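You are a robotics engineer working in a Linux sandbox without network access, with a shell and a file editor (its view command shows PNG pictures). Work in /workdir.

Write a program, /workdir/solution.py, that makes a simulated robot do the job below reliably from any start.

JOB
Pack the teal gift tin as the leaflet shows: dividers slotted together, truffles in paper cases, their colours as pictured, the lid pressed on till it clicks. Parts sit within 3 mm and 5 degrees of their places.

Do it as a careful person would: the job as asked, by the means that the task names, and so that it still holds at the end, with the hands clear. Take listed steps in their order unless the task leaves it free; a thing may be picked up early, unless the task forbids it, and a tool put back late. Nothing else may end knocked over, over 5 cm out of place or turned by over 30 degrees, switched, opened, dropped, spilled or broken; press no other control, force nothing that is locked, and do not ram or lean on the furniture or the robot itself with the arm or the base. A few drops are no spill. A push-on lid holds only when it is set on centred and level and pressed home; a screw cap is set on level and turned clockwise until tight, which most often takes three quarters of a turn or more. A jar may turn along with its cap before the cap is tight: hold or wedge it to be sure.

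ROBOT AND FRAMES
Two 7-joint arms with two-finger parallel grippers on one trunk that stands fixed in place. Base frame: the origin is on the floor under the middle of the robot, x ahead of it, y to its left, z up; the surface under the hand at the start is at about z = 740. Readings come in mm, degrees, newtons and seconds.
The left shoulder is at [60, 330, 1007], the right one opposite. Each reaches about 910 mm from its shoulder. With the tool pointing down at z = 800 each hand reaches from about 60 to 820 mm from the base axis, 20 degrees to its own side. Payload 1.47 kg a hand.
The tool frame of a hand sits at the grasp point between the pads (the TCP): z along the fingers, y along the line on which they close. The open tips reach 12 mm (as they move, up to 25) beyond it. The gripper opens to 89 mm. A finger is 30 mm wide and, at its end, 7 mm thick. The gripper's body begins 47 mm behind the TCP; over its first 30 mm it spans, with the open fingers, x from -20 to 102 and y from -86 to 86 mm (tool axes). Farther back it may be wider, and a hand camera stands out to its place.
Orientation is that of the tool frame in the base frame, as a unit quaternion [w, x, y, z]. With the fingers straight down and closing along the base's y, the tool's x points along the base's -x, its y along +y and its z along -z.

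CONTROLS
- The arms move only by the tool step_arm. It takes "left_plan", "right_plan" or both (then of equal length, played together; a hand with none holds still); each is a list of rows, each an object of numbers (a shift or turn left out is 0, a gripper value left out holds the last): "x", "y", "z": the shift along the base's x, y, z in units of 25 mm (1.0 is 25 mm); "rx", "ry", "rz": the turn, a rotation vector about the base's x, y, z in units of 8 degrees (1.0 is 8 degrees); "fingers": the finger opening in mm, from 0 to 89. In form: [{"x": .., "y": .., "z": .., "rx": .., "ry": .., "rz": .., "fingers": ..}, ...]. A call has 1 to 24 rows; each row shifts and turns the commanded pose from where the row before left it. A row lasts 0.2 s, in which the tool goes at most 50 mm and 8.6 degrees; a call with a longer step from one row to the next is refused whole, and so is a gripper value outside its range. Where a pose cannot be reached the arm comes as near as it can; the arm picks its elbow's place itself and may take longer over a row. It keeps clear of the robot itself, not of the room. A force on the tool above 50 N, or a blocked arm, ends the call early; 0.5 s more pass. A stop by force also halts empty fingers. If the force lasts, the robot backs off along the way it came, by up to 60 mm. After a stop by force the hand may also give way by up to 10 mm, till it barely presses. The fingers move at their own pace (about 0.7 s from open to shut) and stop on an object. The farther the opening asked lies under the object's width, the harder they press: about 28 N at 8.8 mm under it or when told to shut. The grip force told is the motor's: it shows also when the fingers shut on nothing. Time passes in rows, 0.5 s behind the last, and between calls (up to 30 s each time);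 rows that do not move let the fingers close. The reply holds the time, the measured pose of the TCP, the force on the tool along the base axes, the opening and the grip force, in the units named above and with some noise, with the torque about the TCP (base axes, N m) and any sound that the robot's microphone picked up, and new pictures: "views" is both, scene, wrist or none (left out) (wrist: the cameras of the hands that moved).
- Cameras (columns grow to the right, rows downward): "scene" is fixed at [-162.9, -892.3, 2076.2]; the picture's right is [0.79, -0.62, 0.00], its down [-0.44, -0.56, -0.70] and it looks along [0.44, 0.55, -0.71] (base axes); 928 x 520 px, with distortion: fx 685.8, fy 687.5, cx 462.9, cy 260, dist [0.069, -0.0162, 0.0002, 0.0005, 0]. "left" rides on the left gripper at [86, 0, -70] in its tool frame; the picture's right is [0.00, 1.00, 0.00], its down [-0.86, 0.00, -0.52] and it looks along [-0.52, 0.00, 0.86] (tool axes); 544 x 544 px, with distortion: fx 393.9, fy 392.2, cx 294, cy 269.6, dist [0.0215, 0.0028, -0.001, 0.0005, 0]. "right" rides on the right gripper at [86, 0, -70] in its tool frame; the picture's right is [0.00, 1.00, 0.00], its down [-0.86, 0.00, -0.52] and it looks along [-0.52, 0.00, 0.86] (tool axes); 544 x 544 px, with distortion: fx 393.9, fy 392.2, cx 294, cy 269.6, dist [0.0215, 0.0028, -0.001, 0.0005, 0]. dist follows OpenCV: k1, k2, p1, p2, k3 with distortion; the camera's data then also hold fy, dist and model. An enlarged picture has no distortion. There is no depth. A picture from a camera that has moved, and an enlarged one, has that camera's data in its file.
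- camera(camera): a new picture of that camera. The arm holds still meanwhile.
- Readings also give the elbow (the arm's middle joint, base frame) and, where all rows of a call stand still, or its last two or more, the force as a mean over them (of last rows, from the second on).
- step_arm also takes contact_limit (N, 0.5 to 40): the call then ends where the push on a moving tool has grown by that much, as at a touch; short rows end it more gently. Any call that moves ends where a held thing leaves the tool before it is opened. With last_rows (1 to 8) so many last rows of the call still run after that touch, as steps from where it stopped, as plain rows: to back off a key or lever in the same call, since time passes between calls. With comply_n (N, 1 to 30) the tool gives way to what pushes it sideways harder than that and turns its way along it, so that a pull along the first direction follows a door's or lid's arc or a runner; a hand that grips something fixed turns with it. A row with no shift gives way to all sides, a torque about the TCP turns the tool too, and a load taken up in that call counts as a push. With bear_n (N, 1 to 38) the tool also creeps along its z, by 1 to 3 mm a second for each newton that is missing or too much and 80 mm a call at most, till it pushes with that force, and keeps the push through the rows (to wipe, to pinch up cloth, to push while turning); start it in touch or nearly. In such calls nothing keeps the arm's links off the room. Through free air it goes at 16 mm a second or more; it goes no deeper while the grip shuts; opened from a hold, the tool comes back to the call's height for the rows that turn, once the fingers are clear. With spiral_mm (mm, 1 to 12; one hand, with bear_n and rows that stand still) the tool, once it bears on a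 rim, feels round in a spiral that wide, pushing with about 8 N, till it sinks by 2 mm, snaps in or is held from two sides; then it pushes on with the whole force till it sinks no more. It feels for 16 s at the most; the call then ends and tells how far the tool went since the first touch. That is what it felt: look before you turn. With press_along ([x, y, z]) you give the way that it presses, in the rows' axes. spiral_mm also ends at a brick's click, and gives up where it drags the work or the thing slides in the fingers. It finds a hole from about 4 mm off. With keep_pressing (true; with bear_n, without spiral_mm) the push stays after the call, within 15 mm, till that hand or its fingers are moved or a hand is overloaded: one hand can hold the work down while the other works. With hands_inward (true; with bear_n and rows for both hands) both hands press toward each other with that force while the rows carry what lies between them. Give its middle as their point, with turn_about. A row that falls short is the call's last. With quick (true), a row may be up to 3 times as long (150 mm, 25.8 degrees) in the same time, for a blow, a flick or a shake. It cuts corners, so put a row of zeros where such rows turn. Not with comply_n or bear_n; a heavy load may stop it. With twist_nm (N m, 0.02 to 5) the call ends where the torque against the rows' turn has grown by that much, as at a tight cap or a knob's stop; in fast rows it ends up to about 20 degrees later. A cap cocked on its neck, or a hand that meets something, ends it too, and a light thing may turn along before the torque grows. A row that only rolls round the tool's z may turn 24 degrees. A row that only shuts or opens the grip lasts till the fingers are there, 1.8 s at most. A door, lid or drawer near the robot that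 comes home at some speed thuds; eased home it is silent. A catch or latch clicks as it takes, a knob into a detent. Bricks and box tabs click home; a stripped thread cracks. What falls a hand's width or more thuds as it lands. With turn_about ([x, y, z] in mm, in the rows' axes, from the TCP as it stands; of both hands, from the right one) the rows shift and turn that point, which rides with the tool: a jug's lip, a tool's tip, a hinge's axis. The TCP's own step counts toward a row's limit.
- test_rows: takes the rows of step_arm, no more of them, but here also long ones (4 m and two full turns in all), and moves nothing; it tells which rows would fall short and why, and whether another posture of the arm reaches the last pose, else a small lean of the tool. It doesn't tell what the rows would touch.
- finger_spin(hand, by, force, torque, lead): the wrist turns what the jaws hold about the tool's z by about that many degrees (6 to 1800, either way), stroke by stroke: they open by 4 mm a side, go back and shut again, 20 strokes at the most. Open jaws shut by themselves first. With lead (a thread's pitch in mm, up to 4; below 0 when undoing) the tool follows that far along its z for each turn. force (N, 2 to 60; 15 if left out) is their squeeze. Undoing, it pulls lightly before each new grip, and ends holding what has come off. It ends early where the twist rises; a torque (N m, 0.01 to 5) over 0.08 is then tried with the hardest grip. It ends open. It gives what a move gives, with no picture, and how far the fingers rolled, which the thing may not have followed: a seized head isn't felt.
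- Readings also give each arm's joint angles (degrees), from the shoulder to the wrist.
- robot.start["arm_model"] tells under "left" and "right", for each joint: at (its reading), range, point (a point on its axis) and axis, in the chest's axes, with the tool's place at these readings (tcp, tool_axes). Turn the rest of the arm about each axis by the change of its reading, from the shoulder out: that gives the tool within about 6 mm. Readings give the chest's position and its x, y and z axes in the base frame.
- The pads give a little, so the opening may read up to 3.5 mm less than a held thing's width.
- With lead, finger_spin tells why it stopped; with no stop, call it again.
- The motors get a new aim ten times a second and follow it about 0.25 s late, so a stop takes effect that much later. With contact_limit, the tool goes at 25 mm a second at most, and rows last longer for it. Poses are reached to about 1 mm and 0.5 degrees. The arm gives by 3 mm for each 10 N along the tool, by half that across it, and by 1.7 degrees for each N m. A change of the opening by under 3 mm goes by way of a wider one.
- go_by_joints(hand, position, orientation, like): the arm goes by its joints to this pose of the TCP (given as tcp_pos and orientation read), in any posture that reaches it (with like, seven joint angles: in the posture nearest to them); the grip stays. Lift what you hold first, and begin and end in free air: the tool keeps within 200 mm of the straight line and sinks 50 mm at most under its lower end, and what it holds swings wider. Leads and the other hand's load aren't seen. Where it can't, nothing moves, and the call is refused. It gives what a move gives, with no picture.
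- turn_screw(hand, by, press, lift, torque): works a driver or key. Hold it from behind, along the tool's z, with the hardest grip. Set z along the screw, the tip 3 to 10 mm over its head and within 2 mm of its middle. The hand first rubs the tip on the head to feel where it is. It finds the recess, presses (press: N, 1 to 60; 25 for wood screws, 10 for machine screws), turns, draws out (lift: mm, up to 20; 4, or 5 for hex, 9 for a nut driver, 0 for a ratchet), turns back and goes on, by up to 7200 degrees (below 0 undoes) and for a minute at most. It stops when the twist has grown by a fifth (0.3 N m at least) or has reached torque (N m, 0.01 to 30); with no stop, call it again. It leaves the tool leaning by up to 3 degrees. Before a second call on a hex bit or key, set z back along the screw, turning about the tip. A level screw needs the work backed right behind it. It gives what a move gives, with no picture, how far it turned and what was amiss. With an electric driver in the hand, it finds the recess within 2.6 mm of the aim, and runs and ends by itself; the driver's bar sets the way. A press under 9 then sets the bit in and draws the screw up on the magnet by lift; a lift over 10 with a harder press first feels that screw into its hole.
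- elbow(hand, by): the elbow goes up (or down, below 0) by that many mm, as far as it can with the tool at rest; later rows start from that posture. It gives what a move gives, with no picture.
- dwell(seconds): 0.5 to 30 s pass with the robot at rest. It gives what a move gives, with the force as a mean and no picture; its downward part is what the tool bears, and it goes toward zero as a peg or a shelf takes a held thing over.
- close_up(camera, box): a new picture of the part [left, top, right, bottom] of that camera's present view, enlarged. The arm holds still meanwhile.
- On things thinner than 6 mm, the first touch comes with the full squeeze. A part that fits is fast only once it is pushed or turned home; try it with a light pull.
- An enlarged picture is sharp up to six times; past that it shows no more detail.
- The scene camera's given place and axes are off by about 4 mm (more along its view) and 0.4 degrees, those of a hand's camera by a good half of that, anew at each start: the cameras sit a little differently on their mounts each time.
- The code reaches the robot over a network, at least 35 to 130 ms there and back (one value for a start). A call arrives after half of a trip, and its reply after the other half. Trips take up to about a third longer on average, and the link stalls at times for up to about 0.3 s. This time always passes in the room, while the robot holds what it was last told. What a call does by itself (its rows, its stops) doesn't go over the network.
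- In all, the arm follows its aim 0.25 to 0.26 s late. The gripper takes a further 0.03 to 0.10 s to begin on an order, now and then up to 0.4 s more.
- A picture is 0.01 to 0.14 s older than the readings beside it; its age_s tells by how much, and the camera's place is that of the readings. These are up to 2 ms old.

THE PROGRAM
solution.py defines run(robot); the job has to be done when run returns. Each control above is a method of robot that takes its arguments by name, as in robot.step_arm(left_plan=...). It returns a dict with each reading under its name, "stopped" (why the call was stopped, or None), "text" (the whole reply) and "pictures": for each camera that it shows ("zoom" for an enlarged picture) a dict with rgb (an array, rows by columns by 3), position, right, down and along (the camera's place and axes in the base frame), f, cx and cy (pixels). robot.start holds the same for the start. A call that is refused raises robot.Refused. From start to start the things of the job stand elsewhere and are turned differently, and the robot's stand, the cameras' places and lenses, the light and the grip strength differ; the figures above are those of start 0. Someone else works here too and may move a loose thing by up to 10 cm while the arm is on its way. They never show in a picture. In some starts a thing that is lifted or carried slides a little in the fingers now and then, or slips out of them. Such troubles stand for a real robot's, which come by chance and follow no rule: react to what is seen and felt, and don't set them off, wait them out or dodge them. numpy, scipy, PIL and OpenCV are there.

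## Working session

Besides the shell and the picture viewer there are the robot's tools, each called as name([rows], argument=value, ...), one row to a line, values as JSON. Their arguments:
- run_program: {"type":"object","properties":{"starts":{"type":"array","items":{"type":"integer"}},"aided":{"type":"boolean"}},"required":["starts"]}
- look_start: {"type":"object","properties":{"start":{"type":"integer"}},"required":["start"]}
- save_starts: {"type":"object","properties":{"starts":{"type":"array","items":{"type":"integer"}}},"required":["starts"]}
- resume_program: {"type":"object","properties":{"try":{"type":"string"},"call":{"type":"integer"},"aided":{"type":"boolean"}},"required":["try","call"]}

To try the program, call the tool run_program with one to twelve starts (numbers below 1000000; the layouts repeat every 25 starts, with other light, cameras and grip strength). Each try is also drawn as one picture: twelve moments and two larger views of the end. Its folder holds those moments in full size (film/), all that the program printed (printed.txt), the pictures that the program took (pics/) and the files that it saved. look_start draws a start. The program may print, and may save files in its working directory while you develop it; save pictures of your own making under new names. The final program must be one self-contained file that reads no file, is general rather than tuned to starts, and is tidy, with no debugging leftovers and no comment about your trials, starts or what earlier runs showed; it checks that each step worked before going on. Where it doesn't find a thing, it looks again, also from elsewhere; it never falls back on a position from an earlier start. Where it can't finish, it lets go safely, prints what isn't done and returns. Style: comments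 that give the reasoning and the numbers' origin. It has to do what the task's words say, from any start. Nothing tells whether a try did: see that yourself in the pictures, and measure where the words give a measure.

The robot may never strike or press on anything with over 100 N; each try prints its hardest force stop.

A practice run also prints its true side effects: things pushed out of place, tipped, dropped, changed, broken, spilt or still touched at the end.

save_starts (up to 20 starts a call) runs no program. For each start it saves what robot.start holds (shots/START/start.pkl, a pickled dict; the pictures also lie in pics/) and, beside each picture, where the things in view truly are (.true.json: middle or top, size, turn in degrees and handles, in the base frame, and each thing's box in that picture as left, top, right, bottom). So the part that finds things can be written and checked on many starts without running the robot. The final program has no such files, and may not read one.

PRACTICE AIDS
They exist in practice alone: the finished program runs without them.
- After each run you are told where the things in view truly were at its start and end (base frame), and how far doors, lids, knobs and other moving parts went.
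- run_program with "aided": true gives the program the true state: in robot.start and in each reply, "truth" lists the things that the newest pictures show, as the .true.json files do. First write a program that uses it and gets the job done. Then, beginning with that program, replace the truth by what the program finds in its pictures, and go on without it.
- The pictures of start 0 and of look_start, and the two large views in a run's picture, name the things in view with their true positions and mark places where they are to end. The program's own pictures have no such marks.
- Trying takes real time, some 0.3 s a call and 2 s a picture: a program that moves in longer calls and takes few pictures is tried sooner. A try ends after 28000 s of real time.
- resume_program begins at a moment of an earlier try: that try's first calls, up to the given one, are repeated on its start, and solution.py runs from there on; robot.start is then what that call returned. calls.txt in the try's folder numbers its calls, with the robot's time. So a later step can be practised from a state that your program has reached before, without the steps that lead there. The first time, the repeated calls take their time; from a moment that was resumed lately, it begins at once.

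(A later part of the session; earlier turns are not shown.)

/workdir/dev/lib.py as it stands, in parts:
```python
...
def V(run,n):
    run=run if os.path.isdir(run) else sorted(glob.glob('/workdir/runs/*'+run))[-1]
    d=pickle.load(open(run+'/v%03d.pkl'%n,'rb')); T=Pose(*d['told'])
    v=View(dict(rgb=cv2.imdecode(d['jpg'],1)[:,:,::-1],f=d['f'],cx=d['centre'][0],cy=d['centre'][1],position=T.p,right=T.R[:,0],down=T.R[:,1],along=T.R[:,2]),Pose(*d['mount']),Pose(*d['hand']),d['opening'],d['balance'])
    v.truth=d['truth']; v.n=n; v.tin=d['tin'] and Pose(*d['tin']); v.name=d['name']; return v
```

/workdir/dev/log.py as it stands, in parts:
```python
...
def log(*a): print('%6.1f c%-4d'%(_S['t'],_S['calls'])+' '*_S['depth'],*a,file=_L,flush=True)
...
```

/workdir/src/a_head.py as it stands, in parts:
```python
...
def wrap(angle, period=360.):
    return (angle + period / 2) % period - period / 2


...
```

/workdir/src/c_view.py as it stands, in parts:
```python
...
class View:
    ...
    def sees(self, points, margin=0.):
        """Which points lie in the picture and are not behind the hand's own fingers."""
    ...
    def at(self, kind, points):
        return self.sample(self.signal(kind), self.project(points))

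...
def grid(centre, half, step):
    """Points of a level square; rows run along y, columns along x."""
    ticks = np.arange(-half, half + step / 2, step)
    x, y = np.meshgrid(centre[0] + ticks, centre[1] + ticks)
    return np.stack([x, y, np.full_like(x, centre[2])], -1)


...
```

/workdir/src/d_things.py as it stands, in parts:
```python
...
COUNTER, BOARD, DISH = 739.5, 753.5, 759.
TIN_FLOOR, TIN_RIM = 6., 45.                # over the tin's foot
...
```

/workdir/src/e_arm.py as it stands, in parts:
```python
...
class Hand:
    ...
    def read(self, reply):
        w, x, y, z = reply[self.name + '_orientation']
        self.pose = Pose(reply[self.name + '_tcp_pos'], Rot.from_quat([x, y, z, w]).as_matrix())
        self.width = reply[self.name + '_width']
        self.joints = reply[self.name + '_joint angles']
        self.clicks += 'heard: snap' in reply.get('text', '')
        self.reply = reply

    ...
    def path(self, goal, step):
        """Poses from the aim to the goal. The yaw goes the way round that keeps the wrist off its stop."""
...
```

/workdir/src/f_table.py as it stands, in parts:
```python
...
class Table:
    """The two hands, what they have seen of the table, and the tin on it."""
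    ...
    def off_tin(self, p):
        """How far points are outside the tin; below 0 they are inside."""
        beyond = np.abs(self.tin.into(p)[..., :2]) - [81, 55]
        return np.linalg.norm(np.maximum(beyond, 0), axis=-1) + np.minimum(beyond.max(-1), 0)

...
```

View /workdir/v/a.png

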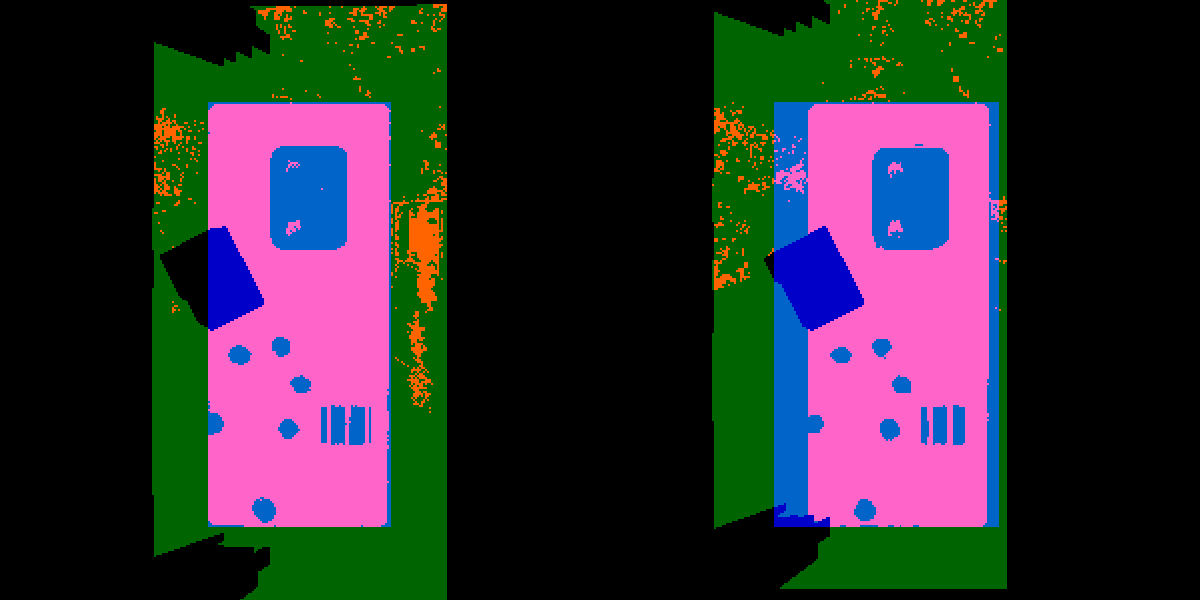

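```bash
cd /workdir && cat src/a_head.py && cat src/c_view.py && ls runs | wc -l && nproc
```

```text
import numpy as np
import cv2
from scipy import ndimage, optimize
from scipy.spatial.transform import Rotation as Rot

UP = np.array([0., 0., 1.])
NATURAL = np.diag([1., -1., -1.])


class Trouble(Exception):
    """A step can't be done."""


class Lost(Trouble):
    """A part is nowhere to be seen."""


class Slip(Trouble):
    """A part has fallen out of the fingers."""


def unit(v):
    v = np.array(v, float)
    return v / np.linalg.norm(v, axis=-1, keepdims=True)


def wrap(angle, period=360.):
    return (angle + period / 2) % period - period / 2


def turn(vector):
    """Rotation matrix of a rotation vector given in degrees."""
    return Rot.from_rotvec(np.array(vector, float), degrees=True).as_matrix()


def turn_of(R):
    return Rot.from_matrix(R).as_rotvec(degrees=True)


def yawed(yaw):
    return turn([0, 0, yaw])


def heading(v):
    return np.degrees(np.arctan2(v[1], v[0]))


def tool(yaw, pitch=0., roll=0.):
    """Fingers down with the camera's side toward `yaw`; `pitch` swings the fingertips toward that side."""
    return yawed(yaw) @ turn([roll, -pitch, 0]) @ NATURAL


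def swing_between(a, b):
    """The shortest turn that takes direction a to direction b."""
    axis = np.cross(a, b)
    size = np.linalg.norm(axis)
    return np.eye(3) if size < 1e-9 else turn(axis / size * np.degrees(np.arctan2(size, np.dot(a, b))))


def split(R):
    """Undo tool(): the yaw, and the lean as a rotation vector in the yawed frame."""
    upright = swing_between(R[:, 2], -UP) @ R
    yaw = heading(upright[:, 0])
    return yaw, turn_of(yawed(-yaw) @ R @ NATURAL)


def tip_length(opening):
    """How far the fingertips reach beyond the TCP: they swing on 55 mm links."""
    return np.sqrt(55. ** 2 - ((opening - 18.) / 2) ** 2) - 30.


class Pose:
    """A body's place p and axes R in the base frame."""

    def __init__(self, p, R):
        self.p, self.R = np.array(p, float), R

    def out(self, points):
        return self.p + np.asarray(points, float) @ self.R.T

    def into(self, points):
        return (np.asarray(points, float) - self.p) @ self.R

    def __matmul__(self, other):
        return Pose(self.out(other.p), self.R @ other.R)

    def inverse(self):
        return Pose(-self.p @ self.R, self.R.T)

    def nudged(self, d):
        """Shifted by d[:3] mm along and turned by d[3:] degrees about its own axes."""
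        return self @ Pose(d[:3], turn(d[3:]))

    def shifted(self, d):
        return Pose(self.p + d, self.R)

    def gap(self, other):
        """How far another pose is off: mm and degrees."""
        return np.linalg.norm(other.p - self.p), np.linalg.norm(turn_of(other.R @ self.R.T))

    @property
    def yaw(self):
        return heading(self.R[:, 0])

    @property
    def tilt(self):
        return np.degrees(np.arccos(np.clip(self.R[2, 2], -1, 1)))


LEVEL = Pose([0, 0, 0], np.eye(3))
def camera_pose(picture):
    axes = np.array([picture['right'], picture['down'], picture['along']], float).T
    return Pose(picture['position'], Rot.from_matrix(axes).as_matrix())


class View:
    """A distortion-free picture, its camera's pose and the hand that took it."""

    def __init__(self, picture, mount, hand, opening, balance):
        self.rgb = picture['rgb'].astype(np.float32) * balance + 2
        self.f, self.centre = picture['f'], np.array([picture['cx'], picture['cy']])
        self.told = camera_pose(picture)
        self.camera = self.told @ mount
        self.hand, self.opening = hand, opening
        self.made = {}

    def signal(self, kind):
        if kind not in self.made:
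            self.made[kind] = kind(*np.moveaxis(cv2.GaussianBlur(self.rgb, (0, 0), 0.7), -1, 0)).astype(np.float32)
        return self.made[kind]

    def project(self, points):
        X = self.camera.into(points)
        return self.centre + self.f * X[..., :2] / np.maximum(X[..., 2:], 1)

    def sees(self, points, margin=0.):
        """Which points lie in the picture and are not behind the hand's own fingers."""
        uv = self.project(points)
        seen = np.all((uv > margin) & (uv < np.array(self.rgb.shape[1::-1]) - 1 - margin), axis=-1)
        eye, X = self.hand.into(self.camera.p), self.hand.into(points)
        tip = tip_length(self.opening)
        for x in (17, 6, -6, -17):                  # slices through the fingers' width
            share = (eye[0] - x) / np.maximum(eye[0] - X[..., 0], 1e-6)
            y, z = np.abs(eye[1] + share * (X[..., 1] - eye[1])), eye[2] + share * (X[..., 2] - eye[2])
            outer = self.opening / 2 + np.where(z > tip - 7, 8, np.where(z > tip - 36, 15, 45))
            seen &= ~((share < 1) & (z < tip + 2) & (y > self.opening / 2 - 2) & (y < outer))
        return seen

    def sample(self, image, uv):
        uv = np.asarray(uv, np.float32)
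        grid = uv if uv.ndim == 3 else uv.reshape(1, -1, 2)
        got = cv2.remap(image, grid, None, cv2.INTER_LINEAR, borderMode=cv2.BORDER_REPLICATE)
        return got if uv.ndim == 3 else got[0]

    def at(self, kind, points):
        return self.sample(self.signal(kind), self.project(points))

    def on_level(self, uv, z):
        rays = np.c_[(np.atleast_2d(uv) - self.centre) / self.f, np.ones(len(np.atleast_2d(uv)))] @ self.camera.R.T
        return self.camera.p + rays * ((z - self.camera.p[2]) / rays[:, 2:])


def grid(centre, half, step):
    """Points of a level square; rows run along y, columns along x."""
    ticks = np.arange(-half, half + step / 2, step)
    x, y = np.meshgrid(centre[0] + ticks, centre[1] + ticks)
    return np.stack([x, y, np.full_like(x, centre[2])], -1)


def match(image, step, marks, yaw=0.):
    """How well a template, a list of (samples, weight), fits at each place of an image with `step` mm pixels.

    The image may be an edge_map; then each entry of the template must run one way.
    """
    if callable(image):
        return sum(match(image(yawed(yaw) @ m[0, 6:9]), step, [(m, weight)], yaw) for m, weight in marks)
    half = int(max(np.linalg.norm(m[:, :2], axis=1).max() for m, _ in marks) / step) + 2
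    kernel = np.zeros((2 * half + 1,) * 2, np.float32)
    for m, weight in marks:
        col, row = np.rint(m[:, :2] @ yawed(yaw)[:2, :2].T / step + half).astype(int).T
        np.add.at(kernel, (row, col), weight / len(m))
    return cv2.filter2D(image.astype(np.float32), -1, kernel, borderType=cv2.BORDER_CONSTANT)


def search(image, points, marks, yaws, half):
    """Score and pose of a template's best level placing on a grid's image, within `half` mm of its middle."""
    best, allowed = (-np.inf, None), np.abs(points - points.mean((0, 1))).max(-1) <= half
    for yaw in yaws:
        score = np.where(allowed, match(image, points[0, 1, 0] - points[0, 0, 0], marks, yaw), -9)
        at = np.unravel_index(score.argmax(), score.shape)
        if score[at] > best[0]:
            best = (score[at], Pose(points[at], yawed(yaw)))
    return best


def peaks(score, points, least, apart):
    """The grid's points where the score tops `least` and all within `apart` mm, best first."""
    tops = (score > least) & (score == ndimage.maximum_filter(score, 5))
    return distinct(list(zip(score[tops], points[tops])), apart)


def distinct(finds, apart):
    """Of finds (score, place, ...) that lie within `apart` mm of each other keep the best; best first."""
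    kept = []
    for find in sorted(finds, key=lambda find: -find[0]):
        if all(np.linalg.norm((find[1] - other[1])[:2]) > apart for other in kept):
            kept.append(find)
    return kept


def segment(a, b, outward, spacing=2.):
    """Edge samples from a to b, as rows of point, tangent and the direction that leads off the body."""
    a, b = np.array(a, float), np.array(b, float)
    n = max(1, int(np.linalg.norm(b - a) / spacing))
    points = a + (np.arange(n)[:, None] + 0.5) / n * (b - a)
    return np.c_[points, np.tile(np.r_[unit(b - a), outward], (n, 1))]


def rectangle(half_x, half_y, z, corner=0., spacing=2.):
    """Edge samples of a level rectangle's four sides, stopping `corner` short of its corners."""
    sides = []
    for s in (1, -1):
        sides.append(segment([corner - half_x, s * half_y, z], [half_x - corner, s * half_y, z], [0, s, 0], spacing))
        sides.append(segment([s * half_x, corner - half_y, z], [s * half_x, half_y - corner, z], [s, 0, 0], spacing))
    return np.vstack(sides)


def circle(radius, z=0., n=48):
    """Edge samples of a level circle."""
    angle = np.arange(n) * 2 * np.pi / n
    out = np.c_[np.cos(angle), np.sin(angle), np.zeros(n)]
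    return np.c_[radius * out + z * UP, np.cross(UP, out), out]


def inward(samples):
    return samples * np.repeat([1, 1, -1], 3)


def find_edges(view, pose, samples, kind, contrast, reach):
    """Seek each sample's edge within `reach` mm: the place where the signal drops most on the way off the body."""
    P = pose.out(samples[:, :3])
    uv = view.project(P)
    along = unit(view.project(P + 0.1 * samples[:, 3:6] @ pose.R.T) - uv + 1e-9)
    normal = along[:, ::-1] * [1, -1]
    normal *= np.sign(np.sum(normal * (view.project(P + 0.1 * samples[:, 6:9] @ pose.R.T) - uv), 1))[:, None]
    scale = view.f / np.linalg.norm(pose.p - view.camera.p)
    step = max(0.5, 0.1 * scale)
    ticks = np.arange(-np.ceil(reach * scale / step) - 8, np.ceil(reach * scale / step) + 9) * step
    lines = uv[:, None] + ticks[None, :, None] * normal[:, None]
    profile = sum(view.sample(view.signal(kind), lines + 0.3 * scale * k * along[:, None]) for k in (-1, 0, 1)) / 3
    size = (lambda change: change) if profile.ndim == 2 else (lambda change: np.linalg.norm(change, axis=-1))
    drop = size(-ndimage.gaussian_filter1d(profile, 1.6, axis=1, order=1))
    i = 8 + drop[:, 8:-8].argmax(1)
    n = np.arange(len(i))
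    before, peak, after = drop[n, i - 1], drop[n, i], drop[n, i + 1]
    offset = ticks[i] + step * np.clip((after - before) / np.maximum(2 * (2 * peak - before - after), 1e-9), -1, 1)
    seen = view.sees(P, 3)
    good = seen & (size(profile[n, i - 6] - profile[n, i + 6]) > contrast) & (peak >= before) & (peak >= after)
    return P, normal, offset, seen, good


def fit(views, outline, pose, slack, reaches, mount_slack=None):
    """Move a body till its outline lies on the pictures' edges.

    outline(eye) gives a list of (samples, signal, least contrast) for an eye in the body's frame; `slack` is
    how far the body may be off along and about its axes. With `mount_slack` the camera's place on the hand is
    fitted too. Returns the pose and the share of the visible outline that lies on an edge.
    """
    slack = np.r_[slack, np.zeros(6) if mount_slack is None else mount_slack] + 1e-4
    total, share = np.zeros(12), 0.
    for reach in reaches:
        rows, misses, count = [], [], 0
        for view in views:
            for samples, kind, contrast in outline(pose.into(view.camera.p)):
                P, normal, offset, seen, good = find_edges(view, pose, samples, kind, contrast, reach)
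                count += seen.sum()
                P, normal, offset = P[good], normal[good], offset[good]
                X = view.camera.into(P)
                push = np.c_[normal, -np.sum(normal * X[:, :2], 1) / X[:, 2]]      # mm of edge shift per mm
                body = push @ view.camera.R.T @ pose.R
                rows.append(np.c_[body, np.radians(np.cross(pose.into(P), body)), -push, -np.radians(np.cross(X, push))])
                misses.append(offset * X[:, 2] / view.f)
        J, miss = np.vstack(rows), np.concatenate(misses)
        if len(miss) < 8:
            return pose, 0.
        d = np.zeros(12)
        for width in np.geomspace(reach, max(reach / 6, 0.2), 6):
            weight = 1 / (1 + ((miss - J @ d) / width) ** 2) ** 2 / max(0.4, reach / 3) ** 2
            d = np.linalg.solve((J.T * weight) @ J + np.diag(slack ** -2), (J.T * weight) @ miss - total / slack ** 2)
        total += d
        pose = pose.nudged(d[:6])
        if mount_slack is not None:
            for view in views:
                view.camera = view.camera.nudged(d[6:])
        share = np.sum(np.abs(miss - J @ d) < 0.45 * max(1, reach / 1.5)) / max(count, 1)
    return pose, share
134
2
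```

```bash
cd /workdir && cat dev/log.py | head -120; cat > dev/t_board.py <<'EOF'
exec(open('/workdir/dev/lib.py').read())
import re
def stretch(gain):
    total = np.r_[0, np.cumsum(gain)]
    end = (total - np.minimum.accumulate(total)).argmax()
    return slice(total[:end].argmin(), end)
out=[]
for run in sorted(glob.glob('/workdir/runs/*_start*')):
    if int(os.path.basename(run)[:3])<20 or not os.path.exists(run+'/log.txt'): continue
    L=open(run+'/log.txt').read()
    ends=[int(m) for m in re.findall(r'= survey -> .* v(\d+)\s*$',L,re.M)]
    for e in ends[:3]:
        try:
            vs=[V(run,n) for n in range(e-4,e+1)]
            tin=V(run,e+1).tin if e<6 else vs[0].tin
            tin=V(run,e+2).tin if e<6 else tin
        except Exception as ex: continue
        if tin is None: continue
        t=Table.__new__(Table); t.views=vs; t.tin=tin
        step, points = 4., grid([620, 80, BOARD], 600, 4.)
        seen, bare = np.zeros((2,) + points.shape[:2], bool)
        for view in t.views:
            visible = view.sees(points)
            for height in (0, TIN_RIM / 2, TIN_RIM):
                visible &= t.off_tin(points + (view.camera.p - points) * height / (view.camera.p[2] - BOARD)) > 8
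            seen |= visible
            bare |= visible & (view.at(wood, points) > 0.5)
        out.append((os.path.basename(run),e,seen,bare,tin.p,tin.R))
        gain=2.*ndimage.binary_fill_holes(bare)-seen
        xs=stretch(gain.sum(0)); ys=stretch(gain[:,xs].sum(1)); xs=stretch(gain[ys].sum(0))
        b=ndimage.binary_opening(bare)
        labels, _ = ndimage.label(ndimage.binary_closing(b | (t.off_tin(points) < 10), iterations=2))
        outline = np.argwhere(b & (labels == np.bincount(labels[b]).argmax()))[:, ::-1].astype(np.float32)
        r=cv2.minAreaRect(outline)
        print(os.path.basename(run),e,'new x',20+4*xs.start,20+4*xs.stop,'y',-520+4*ys.start,-520+4*ys.stop,'size',4*(xs.stop-xs.start),4*(ys.stop-ys.start),'old',np.round(sorted(np.array(r[1])*4)),'ang %.1f'%wrap(r[2],90),flush=True)
pickle.dump(out,open('/workdir/dev/boards.pkl','wb'))
EOF
timeout 570 python3 dev/t_board.py > /tmp/boards.txt; wc -l /tmp/boards.txt; awk '{print $10,$11}' /tmp/boards.txt | sort | uniq -c; awk '{print $NF}' /tmp/boards.txt | sort -n | uniq -c; grep -v "old \[3[56]" /tmp/boards.txt
```

```text
# ---- dev logging (not part of the final program)
import pickle, traceback, os, functools
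np.set_printoptions(suppress=True,precision=2,linewidth=200)
_L=open('log.txt','w'); _S=dict(n=0,t=0.,calls=0,truth={},depth=0)
def log(*a): print('%6.1f c%-4d'%(_S['t'],_S['calls'])+' '*_S['depth'],*a,file=_L,flush=True)
def fmt(x):
    if isinstance(x,Pose): return '<%.1f,%.1f,%.1f y%.1f t%.1f>'%(*x.p,x.yaw,min(x.tilt,180-x.tilt) if x.R[2,2]<0 else x.tilt)
    if isinstance(x,Hand): return x.name
    if isinstance(x,View): return 'v%03d'%getattr(x,'n',-1)
    if isinstance(x,(tuple,list)): return '('+' '.join(fmt(y) for y in x[:7])+')'
    if isinstance(x,(float,np.floating)): return '%.2f'%x
    if isinstance(x,np.ndarray): return str(x.round(1)) if x.size<7 else 'arr'
    if callable(x): return x.__name__
    if hasattr(x,'table'): return x.name
    if isinstance(x,Table): return ''
    return str(x)[:60]
def wrap_fn(owner,name,pre=False,post=None):
    f=getattr(owner,name) if owner else globals()[name]
    @functools.wraps(f)
    def g(*a,**k):
        if pre: log('>',name,*map(fmt,a)); _S['depth']+=1
        try: r=f(*a,**k)
        except Exception as e:
            if pre: _S['depth']-=1; log('!',name,repr(e))
            raise
        if pre: _S['depth']-=1
        if not pre or r is not None or post: log('=',name,*([] if pre else map(fmt,a)),'->',fmt(r),post(*a) if post else '')
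        return r
    setattr(owner,name,g) if owner else globals().__setitem__(name,g)
def rel_truth(table):
    T=_S['truth']; tin=[t for t in T if t['name']=='gift tin'] if T else []
    if not tin: return ''
    P=Pose(np.array(tin[0]['centre'])-[0,0,22.5],table.tin.R); out='TRUE tin %s y%s (est-true %s);'%(tin[0]['centre'],tin[0]['yaw'],(table.tin.p-P.p)[:2].round(1))
    for t in T:
        q=P.into(t['centre'])
        if t is not tin[0] and abs(q[0])<90 and abs(q[1])<64:
            if 'divider' in t['name']: out+=' %s%s y%d t%d'%(t['name'][0],q.round(0).astype(int),wrap(t['yaw']-P.yaw,90),t['tilt'])
            else: c=MIDDLES[np.argmin(np.linalg.norm(MIDDLES[:,:2]-q[:2],axis=1))]; out+=' %s%s%s'%(t['name'][:2],(q-c).round(0).astype(int),'t%d'%t['tilt'] if t['tilt'] else '')
    return out
def near_truth(p):
    if not _S['truth']: return ''
    t=min(_S['truth'],key=lambda t:np.linalg.norm(np.array(t['centre'])-p)); return 'TRUE %s %s y%s t%s'%(t['name'],t['centre'],t['yaw'],t['tilt'])
class Spy:
    def __init__(s,r): s.r=r; s.start=r.start; s.Refused=r.Refused
    def __getattr__(s,n):
        f=getattr(s.r,n)
        def g(**k):
            try: r=f(**k)
            except s.Refused as e: log('* REFUSED',n,str(e)[:200]); raise
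            _S['calls']+=1; _S['t']=r.get('time',_S['t'])
            if 'truth' in r: T=r['truth']; _S['truth']=T['things'] if isinstance(T,dict) else T
            for hn in ('left','right'):
                e=abs(r.get(hn+'_elbow',[0,0,0])[1])
                if e>425 and e>_S.get('e'+hn,0)+8 and _S['calls']>2: log('* ELBOW',hn,r[hn+'_elbow'],r[hn+'_joint angles'])
                if e: _S['e'+hn]=e
            if 'left the tool' in (r.get('stopped') or ''): log('* SLIP at',r['left_tcp_pos'],r['right_tcp_pos'])
            if n!='close_up' and (r['stopped'] and 'as was asked' not in r['stopped'] or 'heard' in r['text'] or 'short' in r['text'].split('truth')[0]):
                log('*',r['stopped'],[l[:200] for l in r['text'].split('\n') if ('heard' in l or 'short' in l) and not l.startswith('truth') and 'divider' not in l])
            return r
        return g
_look=Hand.look
def look(self,target=None,radius=None):
    v=_look(self,target,radius); _S['n']+=1; v.n=_S['n']
    raw=np.clip((v.rgb-2)/self.balance+.5,0,255).astype(np.uint8)
    pickle.dump(dict(jpg=cv2.imencode('.jpg',raw[:,:,::-1],[cv2.IMWRITE_JPEG_QUALITY,97,cv2.IMWRITE_JPEG_SAMPLING_FACTOR,0x111111])[1],f=v.f,centre=v.centre,told=(v.told.p,v.told.R),mount=(self.mount.p,self.mount.R),hand=(v.hand.p,v.hand.R),opening=v.opening,balance=self.balance,truth=_S['truth'],name=self.name,tin=_S.get('table') and _S['table'].tin and (_S['table'].tin.p,_S['table'].tin.R)),open('v%03d.pkl'%v.n,'wb'))
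    return v
Hand.look=look
_ti=Table.__init__
def ti(self,robot): _S['table']=self; _ti(self,robot)
Table.__init__=ti
for n in ('survey','find_tin','move_tin'): wrap_fn(Table,n,True,lambda t,*a:fmt(t.tin)+' v%d'%_S['n'])
wrap_fn(Table,'calibrate',True,lambda t,h:'%s %s %s eye %s '%(h.mount.p,turn_of(h.mount.R),fmt(t.tin),(h.pose@h.eye).p-camera_pose(_S['last']).p if 'last' in _S else '')+rel_truth(t))
wrap_fn(Table,'inspect',False,lambda t:rel_truth(t)); wrap_fn(Table,'follow_tin',False,lambda t,h:fmt(t.tin)+' '+near_truth(h.tips)); wrap_fn(Table,'free_spot'); wrap_fn(Table,'plan_tin')
wrap_fn(Hand,'approach',False,lambda h,g,*a:'err %s'%(h.pose.p-g.p)[:2].round(1)); wrap_fn(Hand,'grip',False,lambda h,o:'%.1fN'%h.reply[h.name+'_finger_force'])
for n in ('spot_standing','spot_held','fit_case','spot_lid','fit_fallen'): 
    def mk(n):
        f=globals()[n]
        def g(*a,**k):
            r=f(*a,**k)
            if (n!='spot_lid' or a[3]<100) and (_S['depth'] or n in ('spot_lid','fit_fallen') or n=='spot_standing' and a[3]>10): log('=',n,fmt(a[0]),fmt(r),near_truth(r[0].p))
            return r
        globals()[n]=g
    mk(n)
for C in (Divider,Case,Truffle,Lid):
    for n in ('take','insert','scoop','draw_out','hand_over','press','straighten','fetch','centre','put','watch','nudge'):
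        if hasattr(C,n) and (C,n)!=(Truffle,'watch'): wrap_fn(C,n,True)
wrap_fn(Truffle,'examine',False,lambda s,p:near_truth(p))
def quiet(C,post):
    f=C.done
    def g(s,v):
        r=f(s,v); txt='%s %s'%(r,post(s))
        if not r or not getattr(s,'_was',False): log('= done',s.name,fmt(v),txt)
        s._was=r; return r
    C.done=g
quiet(Case,lambda s:s.case and fmt((s.case.p-s.seat)[:2])+' t%d'%s.case.tilt); quiet(Divider,lambda s:s.card and 'skew %.1f flush %s'%(s.skew,s.flush)); quiet(Truffle,lambda s:s.case.filling and '%s %s'%(s.case.filling[0],s.offsets[:,:2].ravel().round(1))); quiet(Lid,lambda s:s.lid and fmt(s.lid))
_mv=Hand.move
def mv(h,goal,*a,**k):
    r=_mv(h,goal,*a,**k)
    if k.get('give') or (k.get('touch') or 0)>5: log('= push',h.name,'tips',fmt(h.tips),'short by %.1f'%(h.pose.p[2]-goal.p[2]))
    return r
Hand.move=mv
_run=run
def run(robot):
    try: _run(Spy(robot))
    except Exception: log(traceback.format_exc()); print(traceback.format_exc()[-600:])
    print('t=%.0f calls=%d pics=%d'%(_S['t'],_S['calls'],_S['n']))
150 /tmp/boards.txt
      3 size 304
      2 size 308
      1 size 348
     10 size 352
      7 size 356
     60 size 360
     63 size 364
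      4 size 368
      1 -0.4
    130 0.0
      4 0.3
      4 0.4
      3 0.5
      3 0.6
      2 0.7
      1 0.8
      2 0.9
022_start1 11 new x 528 836 y -476 364 size 308 840 old [308. 840.] ang 0.0
022_start5 11 new x 484 836 y -308 532 size 352 840 old [348. 836.] ang 0.0
022_start6 11 new x 484 836 y -460 384 size 352 844 old [348. 840.] ang 0.0
029_start15 61 new x 484 836 y -308 532 size 352 840 old [348. 836.] ang 0.0
029_start22 11 new x 488 836 y -304 532 size 348 836 old [348. 836.] ang 0.0
029_start5 11 new x 484 836 y -308 528 size 352 836 old [348. 836.] ang 0.0
030_start24 11 new x 436 800 y -312 532 size 364 844 old [460. 848.] ang 0.0
030_start24 25 new x 436 800 y -312 532 size 364 844 old [460. 847.] ang -0.4
034_start1 11 new x 528 836 y -476 364 size 308 840 old [308. 836.] ang 0.0
035_start1 11 new x 528 832 y -476 364 size 304 840 old [304. 840.] ang 0.0
036_start1 11 new x 528 832 y -476 364 size 304 840 old [304. 840.] ang 0.0
038_start1 11 new x 528 832 y -476 364 size 304 840 old [304. 840.] ang 0.0
038_start24 11 new x 436 800 y -312 536 size 364 848 old [448. 848.] ang 0.0
038_start24 69 new x 436 800 y -308 532 size 364 840 old [460. 840.] ang 0.0
```

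```bash
cd /workdir && sed -n 1,66p src/d_things.py; grep -n "inside\|bounds\|on_leaflet" src/*.py | grep -v "^src/f_table"
```

```text
# Heights in the base frame and the parts' sizes (mm), measured with the hand cameras and by touch.
COUNTER, BOARD, DISH = 739.5, 753.5, 759.
TIN_FLOOR, TIN_RIM = 6., 45.                # over the tin's foot
CARD_HEIGHT, CARD_THICK = 26., 1.8
LONG, SHORT = 155., 103.
CASE_FOOT, CASE_FLOOR, CASE_RIM = 13.5, 14.2, 20.7      # radii
CASE_HEIGHT = 19.
TRUFFLE, TRUFFLE_STANDS = 16.2, 15.3        # its radius, and its middle over its flat foot
TRUFFLE_SEAT = 16.7                         # its middle over the foot of its case
LID_TOP, KNOB_TOP = 12.5, 34.               # over the edge of the lid's skirt
LID_SEAT = 33.5                             # that edge over the tin's foot, when the lid is home

# Fingertips travel at this height: a part hangs up to 24 mm under them, and the tin is the tallest thing.
CLEAR = BOARD + TIN_RIM + 36
CAMERA_SLANT = 31.2                         # degrees between a hand camera's view and the fingers

# Each camera is balanced so that the board has this colour; the dish and the counter are then grey.
WOOD = np.array([179., 147., 105.])


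def ramp(value, zero, one):
    return np.clip((value - zero) / (one - zero), 0, 1)


def plum(r, g, b):
    """Free of light and shade: cases 0.15, grey 0, wood -0.14, card and gold -0.21 or less, pistachio -0.7."""
    return np.log(r * b / g ** 2)


def green_lead(r, g, b):
    return g - r


def cocoa(r, g, b):
    return plum(r + 12, g + 12, b + 12) + 0.25 * np.log((r + 12) / (g + 12)) - 0.06 * np.log(g + 25)


def gilt(r, g, b):
    return np.log(g) - 2 * plum(r + 15, g + 15, b + 15)


def colour(r, g, b):
    return np.dstack([np.log(g + 25), 2.5 * np.log((r + 25) / (g + 25)), 2.5 * np.log((b + 25) / (g + 25))])


def light(r, g, b):
    return np.log(g + 15)


def shade(r, g, b):
    return -light(r, g, b)


def nutty(r, g, b):
    return -plum(r + 12, g + 12, b + 12)


def teal(r, g, b):
    return ramp(np.log(g / r), 0.16, 0.32) * (b > 0.65 * g)


def brown(r, g, b):
    """Cases, dark truffles and the holder, also where they mirror a lamp."""
    reddish = np.maximum(ramp(np.log(r / g), 0.05, 0.12), ramp(plum(r, g, b), 0.03, 0.08))
    return ramp(plum(r, g, b), -0.08, -0.02) * reddish * ramp(g, 135, 105)

src/d_things.py:211:        inside, beside = (views[0].at(colour, way.out(slots[:, :3] + side * slots[:, 6:9])) for side in (1.25, -3))
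src/d_things.py:212:        return np.linalg.norm(inside - beside, axis=1).mean()
src/g_dividers.py:69:        if self.table.on_leaflet(p):
src/g_dividers.py:79:            if self.table.off_tin(middle) > 0 and not self.table.on_leaflet(middle):
src/g_dividers.py:126:            return np.minimum.reduce([room(points), table.off_tin(points), table.inside(points)]).clip(max=15).sum()
src/h_cases.py:7:    """A step: a paper case goes into a cell. There is no room round it, so the fingers spread inside it."""
src/i_truffles.py:43:                if kind == self.kind and not self.table.on_leaflet(p)]
```

```bash
cd /workdir && cat src/e_arm.py
```

```text
class Chain:
    """An arm's kinematics, from the model that the robot gives at the start."""

    def __init__(self, model, chest):
        self.at = np.array(model['at'], float)
        self.limits = np.array(model['range'], float)
        self.points = np.array(model['point'], float) + chest
        self.axes = unit(model['axis'])
        self.tcp = np.array(model['tcp'], float) + chest
        self.tool = Rot.from_matrix(np.array(model['tool_axes'], float).T).as_matrix()
        self.shoulder = self.points[0]

    def forward(self, q):
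        R, t = np.eye(3), np.zeros(3)
        points, axes = [], []
        for p, a, T in zip(self.points, self.axes, turn(self.axes * (q - self.at)[:, None])):
            points.append(R @ p + t)
            axes.append(R @ a)
            R, t = R @ T, t + R @ (p - T @ p)
        return R @ self.tcp + t, R @ self.tool, np.array(points), np.array(axes)

    def azimuth(self, p):
        return heading(p - self.shoulder)

    def solve(self, p, R):
        """Joint angles for a pose with the elbow straight up (joint 3 at zero), or None."""
        q = np.array([self.azimuth(p - 250 * R[:, 2]) * self.axes[0][2], 20, 0, 95, 0, 65, 0.])
        _, R0, _, axes = self.forward(q)
        q[6] = np.degrees(np.arctan2(np.cross(R0[:, 0], R[:, 0]) @ axes[6], R0[:, 0] @ R[:, 0]))
        free = [0, 1, 3, 4, 5, 6]
        for _ in range(25):
            p1, R1, points, axes = self.forward(q)
            error = np.r_[p - p1, 200 * np.radians(turn_of(R @ R1.T))]
            if np.linalg.norm(error) < 0.5:
                q[6] = wrap(q[6])
                return q
            J = np.vstack([np.cross(axes, p1 - points).T, 200 * axes.T])[:, free]
            step = np.degrees(np.linalg.solve(J.T @ J + 50 * np.eye(6), J.T @ error))
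            q[free] += step * min(1, 20 / np.abs(step).max())
            q[3] = max(q[3], 26)            # the elbow is straight at 23 degrees
        return None

    def ease(self, p, R):
        """Degrees to spare before a stretched elbow, a joint's stop or a wrung wrist; below 0 is out of reach."""
        q = self.solve(p, R)
        if q is None:
            return -90.
        stops = np.minimum(q - self.limits[:, 0], self.limits[:, 1] - q)
        return min(q[3] - 31, stops.min() - 8, 80 - abs(q[4]))


class Hand:
    """One arm with its camera. Rows add up on the commanded pose, so that pose is tracked here as `aim`."""

    def __init__(self, robot, name):
        self.robot, self.name = robot, name
        self.chain = Chain(robot.start['arm_model'][name], np.array(robot.start['chest position']))
        self.clicks = 0
        self.read(robot.start)
        self.aim = self.pose
        self.lens = robot.start['pictures'][name]
        self.eye = self.pose.inverse() @ camera_pose(self.lens)
        self.mount, self.balance = LEVEL, None
        self.load = None                    # where the held part came from, and the opening that lets go of it
        self.home = Pose([330, np.sign(self.chain.shoulder[1]) * 420, 980], tool(0))
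        self.span = next(r for r in range(800, 0, -4) if self.chain.ease(
            np.r_[self.chain.shoulder[:2] + [r, 0], CLEAR + tip_length(0)], tool(0)) > 3)

    def read(self, reply):
        w, x, y, z = reply[self.name + '_orientation']
        self.pose = Pose(reply[self.name + '_tcp_pos'], Rot.from_quat([x, y, z, w]).as_matrix())
        self.width = reply[self.name + '_width']
        self.joints = reply[self.name + '_joint angles']
        self.clicks += 'heard: snap' in reply.get('text', '')
        self.reply = reply

    @property
    def tips(self):
        return self.pose.out([0, 0, tip_length(self.width)])

    def reaches(self, *poses):
        return all(self.chain.ease(pose.p, pose.R) > 0 for pose in poses)

    def distance(self, p):
        return np.linalg.norm((p - self.chain.shoulder)[..., :2], axis=-1)

    def outward(self, p, yaws):
        """These yaws, first those that point most nearly away from the shoulder at p."""
        return sorted(yaws, key=lambda yaw: abs(wrap(yaw - self.chain.azimuth(p))))

    def play(self, rows, **options):
        try:
            self.read(self.robot.step_arm(**{self.name + '_plan': rows}, **options))
        except self.robot.Refused as why:
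            self.aim = self.pose
            raise Trouble(f'a move was refused: {why}') from why
        return self.reply['stopped']

    def path(self, goal, step):
        """Poses from the aim to the goal. The yaw goes the way round that keeps the wrist off its stop."""
        start = self.aim
        (yaw0, lean0), (yaw1, lean1) = split(start.R), split(goal.R)
        yaw0, yaw1 = (self.chain.azimuth(p) + wrap(yaw - self.chain.azimuth(p))
                      for p, yaw in ((start.p, yaw0), (goal.p, yaw1)))
        if start.gap(goal)[1] < 10:
            yaw1 = yaw0 + wrap(yaw1 - yaw0)
        degrees = abs(yaw1 - yaw0) + np.linalg.norm(lean1 - lean0)
        n = int(max(1, np.ceil(start.gap(goal)[0] / step), np.ceil(degrees / 8.4)))
        return [Pose(start.p + s * (goal.p - start.p),
                     yawed(yaw0 + s * (yaw1 - yaw0)) @ turn(lean0 + s * (lean1 - lean0)) @ NATURAL)
                for s in np.arange(1, n + 1) / n]

    def catch_up(self):
        """After a move: a hand that was held back goes on from where it is, and a load may have been lost."""
        mm, degrees = self.pose.gap(self.aim)
        if mm > 2.6 or degrees > 1.2:
            self.aim = self.pose
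        if 'left the tool' in (self.reply['stopped'] or '') and self.load is not None:
            before = self.width             # a light grip may be taken for none, but what is held stops the fingers
            self.check(self.grip(max(before - 4, 0)) > max(before - 2, 0.8))

    def move(self, goal, step=40., fingers=None, touch=None, give=None, bear=None):
        """Go in a straight line, `step` mm a row, or till the push grows by `touch` N. Returns why it stopped.

        With `give` the hand yields to a sideways push of that many N; with `bear` it keeps pressing down that hard.
        """
        poses = self.path(goal, step)
        options = {name: value for name, value in (('contact_limit', touch), ('comply_n', give), ('bear_n', bear)) if value}
        stopped = None
        while poses and not stopped:
            part, poses = poses[:22], poses[22:]
            start, rows = self.aim, []
            for pose in part:
                numbers = np.r_[(pose.p - self.aim.p) / 25, turn_of(pose.R @ self.aim.R.T) / 8]
                rows.append(dict(zip(('x', 'y', 'z', 'rx', 'ry', 'rz'), map(float, numbers))))
                self.aim = pose
            if fingers is not None:
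                rows[0]['fingers'] = float(fingers)
            if not poses and not give:      # the arm creeps on by a millimetre, which would spoil readings and pictures
                rows += [{'z': 0.}] * 2
            stopped = self.play(rows, **options)
            if give or bear or stopped and 'left the tool' in stopped:
                self.aim = self.pose
            elif stopped:                   # the commanded pose now lies on the line, as far along as the tool got
                way = unit(self.aim.p - start.p + 1e-9)
                self.aim = Pose(start.p + way * ((self.pose.p - start.p) @ way),
                                self.aim.R if self.pose.gap(self.aim)[1] < 1 else self.pose.R)
        self.catch_up()
        return stopped

    def shift(self, d, **options):
        return self.move(self.aim.shifted(d), **options)

    def grip(self, opening):
        self.play([{'fingers': float(opening)}] + [{'z': 0.}] * 2)      # the gripper may begin 0.4 s late
        return self.width

    def jump(self, goal):
        """Go by the joints, to the posture with the elbow straight up. Where that is refused, nothing moves."""
        x, y, z, w = map(float, Rot.from_matrix(goal.R).as_quat())
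        try:
            self.read(self.robot.go_by_joints(hand=self.name, position=goal.p.tolist(), orientation=[w, x, y, z],
                                              like=self.chain.solve(goal.p, goal.R).tolist()))
        except self.robot.Refused:
            return False
        self.aim = goal
        self.catch_up()
        return True

    def rise(self):
        """Draw the fingers back along themselves till they are over everything on the board."""
        for _ in range(3):
            if self.tips[2] < CLEAR - 3:
                self.move(raised(self.aim), step=20)

    def strays(self, goal):
        """In straight moves the elbow swings out toward the wall: bit by bit over many of them, and at once near
        the shoulder or where the hand turns while it leans far."""
        (yaw0, lean0), (yaw1, lean1) = split(self.aim.R), split(goal.R)
        if abs(wrap(yaw1 - yaw0)) > 30 and max(np.linalg.norm(lean0), np.linalg.norm(lean1)) > 33:
            return True
        return self.load is None and (abs(self.joints[2]) > 25 or min(self.distance(self.aim.p), self.distance(goal.p)) < 330)

    def leap(self, goal):
        """Go by the joints to 50 mm over the height of travel, as the hand may sink that much on the way."""
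        high = raised(goal, CLEAR + 50)
        nearer = high.shifted(40 * unit((self.chain.shoulder - high.p) * [1, 1, 0]))
        for via in filter(self.reaches, (high, nearer, Pose(nearer.p, tool(split(goal.R)[0])))):
            if self.tips[2] < CLEAR + 45:
                self.move(raised(self.aim, CLEAR + 50))
            if self.jump(via):
                break

    def travel(self, goal, fingers=None):
        """Go through free air in a straight line; by the joints where that would stray or has fallen short."""
        self.rise()
        by_joints = self.strays(goal)
        for _ in range(3):
            if by_joints:
                self.leap(goal)
            stopped = self.move(goal, fingers=fingers)
            if self.pose.gap(goal)[0] < 3 and self.pose.gap(goal)[1] < 2:
                return
            if stopped and 'left the tool' not in stopped:
                break
            by_joints = not stopped
        raise Trouble(f'the {self.name} hand did not get to {goal.p.round()}')

    def park(self):
        if self.pose.gap(self.home)[0] > 10:
            self.travel(self.home)

    def settle(self, p, within=0.4):
        """The joints stick and then jump by about a millimetre: nudge till the reading is near p sideways."""
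        for _ in range(6):
            error = p - self.pose.p
            if np.linalg.norm(error[:2]) <= within and abs(error[2]) < 1.2:
                break
            self.shift(np.clip(error * [0.8, 0.8, 0.6], -2, 2))

    def approach(self, goal, exact_from=None, touch=2.5, beyond=0.):
        """Feel the way to the goal, getting exactly in line `exact_from` mm over it. Returns the mm still missing."""
        if exact_from is None:
            self.move(goal.shifted(-beyond * UP), step=5, touch=touch)
        elif not self.move(goal.shifted(exact_from * UP), step=5, touch=touch):
            self.settle(goal.p + exact_from * UP)
            self.shift((goal.p[2] - beyond - self.pose.p[2]) * UP, step=3, touch=touch)
        return self.pose.p[2] - goal.p[2]

    def lift(self, release):
        """Take up what the fingers have got hold of."""
        self.load = (self.aim, release)
        self.shift(10 * UP, step=5)
        self.rise()

    def check(self, holding):
        if not holding:
            self.load = None
            self.grip(0)
            raise Slip('it slipped out of the fingers')

    def release(self, opening=None):
        """Let go, and draw the fingers straight up out of the tin."""
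        opening, self.load = self.load[1] if opening is None else opening, None
        self.grip(opening)
        self.shift(20 * UP, step=10)

    def put_back(self):
        if self.load is not None:
            self.travel(raised(self.load[0]))
            self.approach(self.load[0])
            self.release()
        self.rise()

    def vantage(self, target, distance, yaw, slant=0.):
        """The pose that looks at a target from `slant` degrees off the vertical, on the side toward `yaw`."""
        R = tool(yaw, CAMERA_SLANT - slant)
        return Pose(target - R @ self.eye.out([0, 0, distance]), R)

    def look(self, target=None, radius=None):
        """An enlarged picture, which has no distortion, of all within `radius` mm of the target, or of everything."""
        size = self.lens['rgb'].shape[0]
        box = [0, 0, size, size]
        if target is not None:
            X = (self.pose @ self.eye).into(target)
            half = int(np.clip(self.lens['f'] * radius / max(X[2], 1), size / 12, size / 2))
            middle = [self.lens['cx'], self.lens['cy']] + self.lens['f'] * X[:2] / max(X[2], 1)
            u, v = map(int, np.clip(middle, half, size - half))
            box = [u - half, v - half, u + half, v + half]
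        picture = self.robot.close_up(camera=self.name, box=box)['pictures']['zoom']
        if self.balance is None:
            self.balance = white_balance(picture)
        return View(picture, self.mount, self.pose, self.width, self.balance)

    def look_down(self, target, distance, radius, aside=0., slant=0):
        """Look from straight above, or at a slant from the robot's side; more so where the arm doesn't reach."""
        for slant in range(-slant, -49, -12):
            for yaw in self.chain.azimuth(target) + np.array([1, -1, 0.5, -0.5]) * aside:
                pose = self.vantage(target, distance, yaw, slant)
                if self.reaches(pose):
                    self.travel(pose, fingers=89)
                    return self.look(target, radius)
        raise Trouble(f'the {self.name} hand cannot get a view of {target.round()}')


def at_tips(point, R, opening=0.):
    """The hand's pose with the middle between its fingertips at a point."""
    return Pose(point - R[:, 2] * tip_length(opening), R)


def pitched(hand, point, opening, yaws):
    """A grasp at a point, at the first of these yaws that the arm reaches, with the fingers as upright as can be."""
    outward = hand.chain.azimuth(point)
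    for yaw in yaws:
        for pitch in range(0, 42, 3):
            grasp = at_tips(point, tool(outward, pitch) @ turn([0, 0, outward - yaw]), opening)
            if hand.reaches(grasp, raised(grasp), grasp.shifted(20 * UP)):
                return grasp
    raise Trouble('it is out of reach')


def raised(pose, height=CLEAR):
    """The same pose, drawn back along the fingers to the height at which things are carried."""
    low = height - pose.out([0, 0, tip_length(0)])[2]
    return pose.shifted(pose.R[:, 2] * max(low, 0) / min(pose.R[2, 2], -0.5))
```

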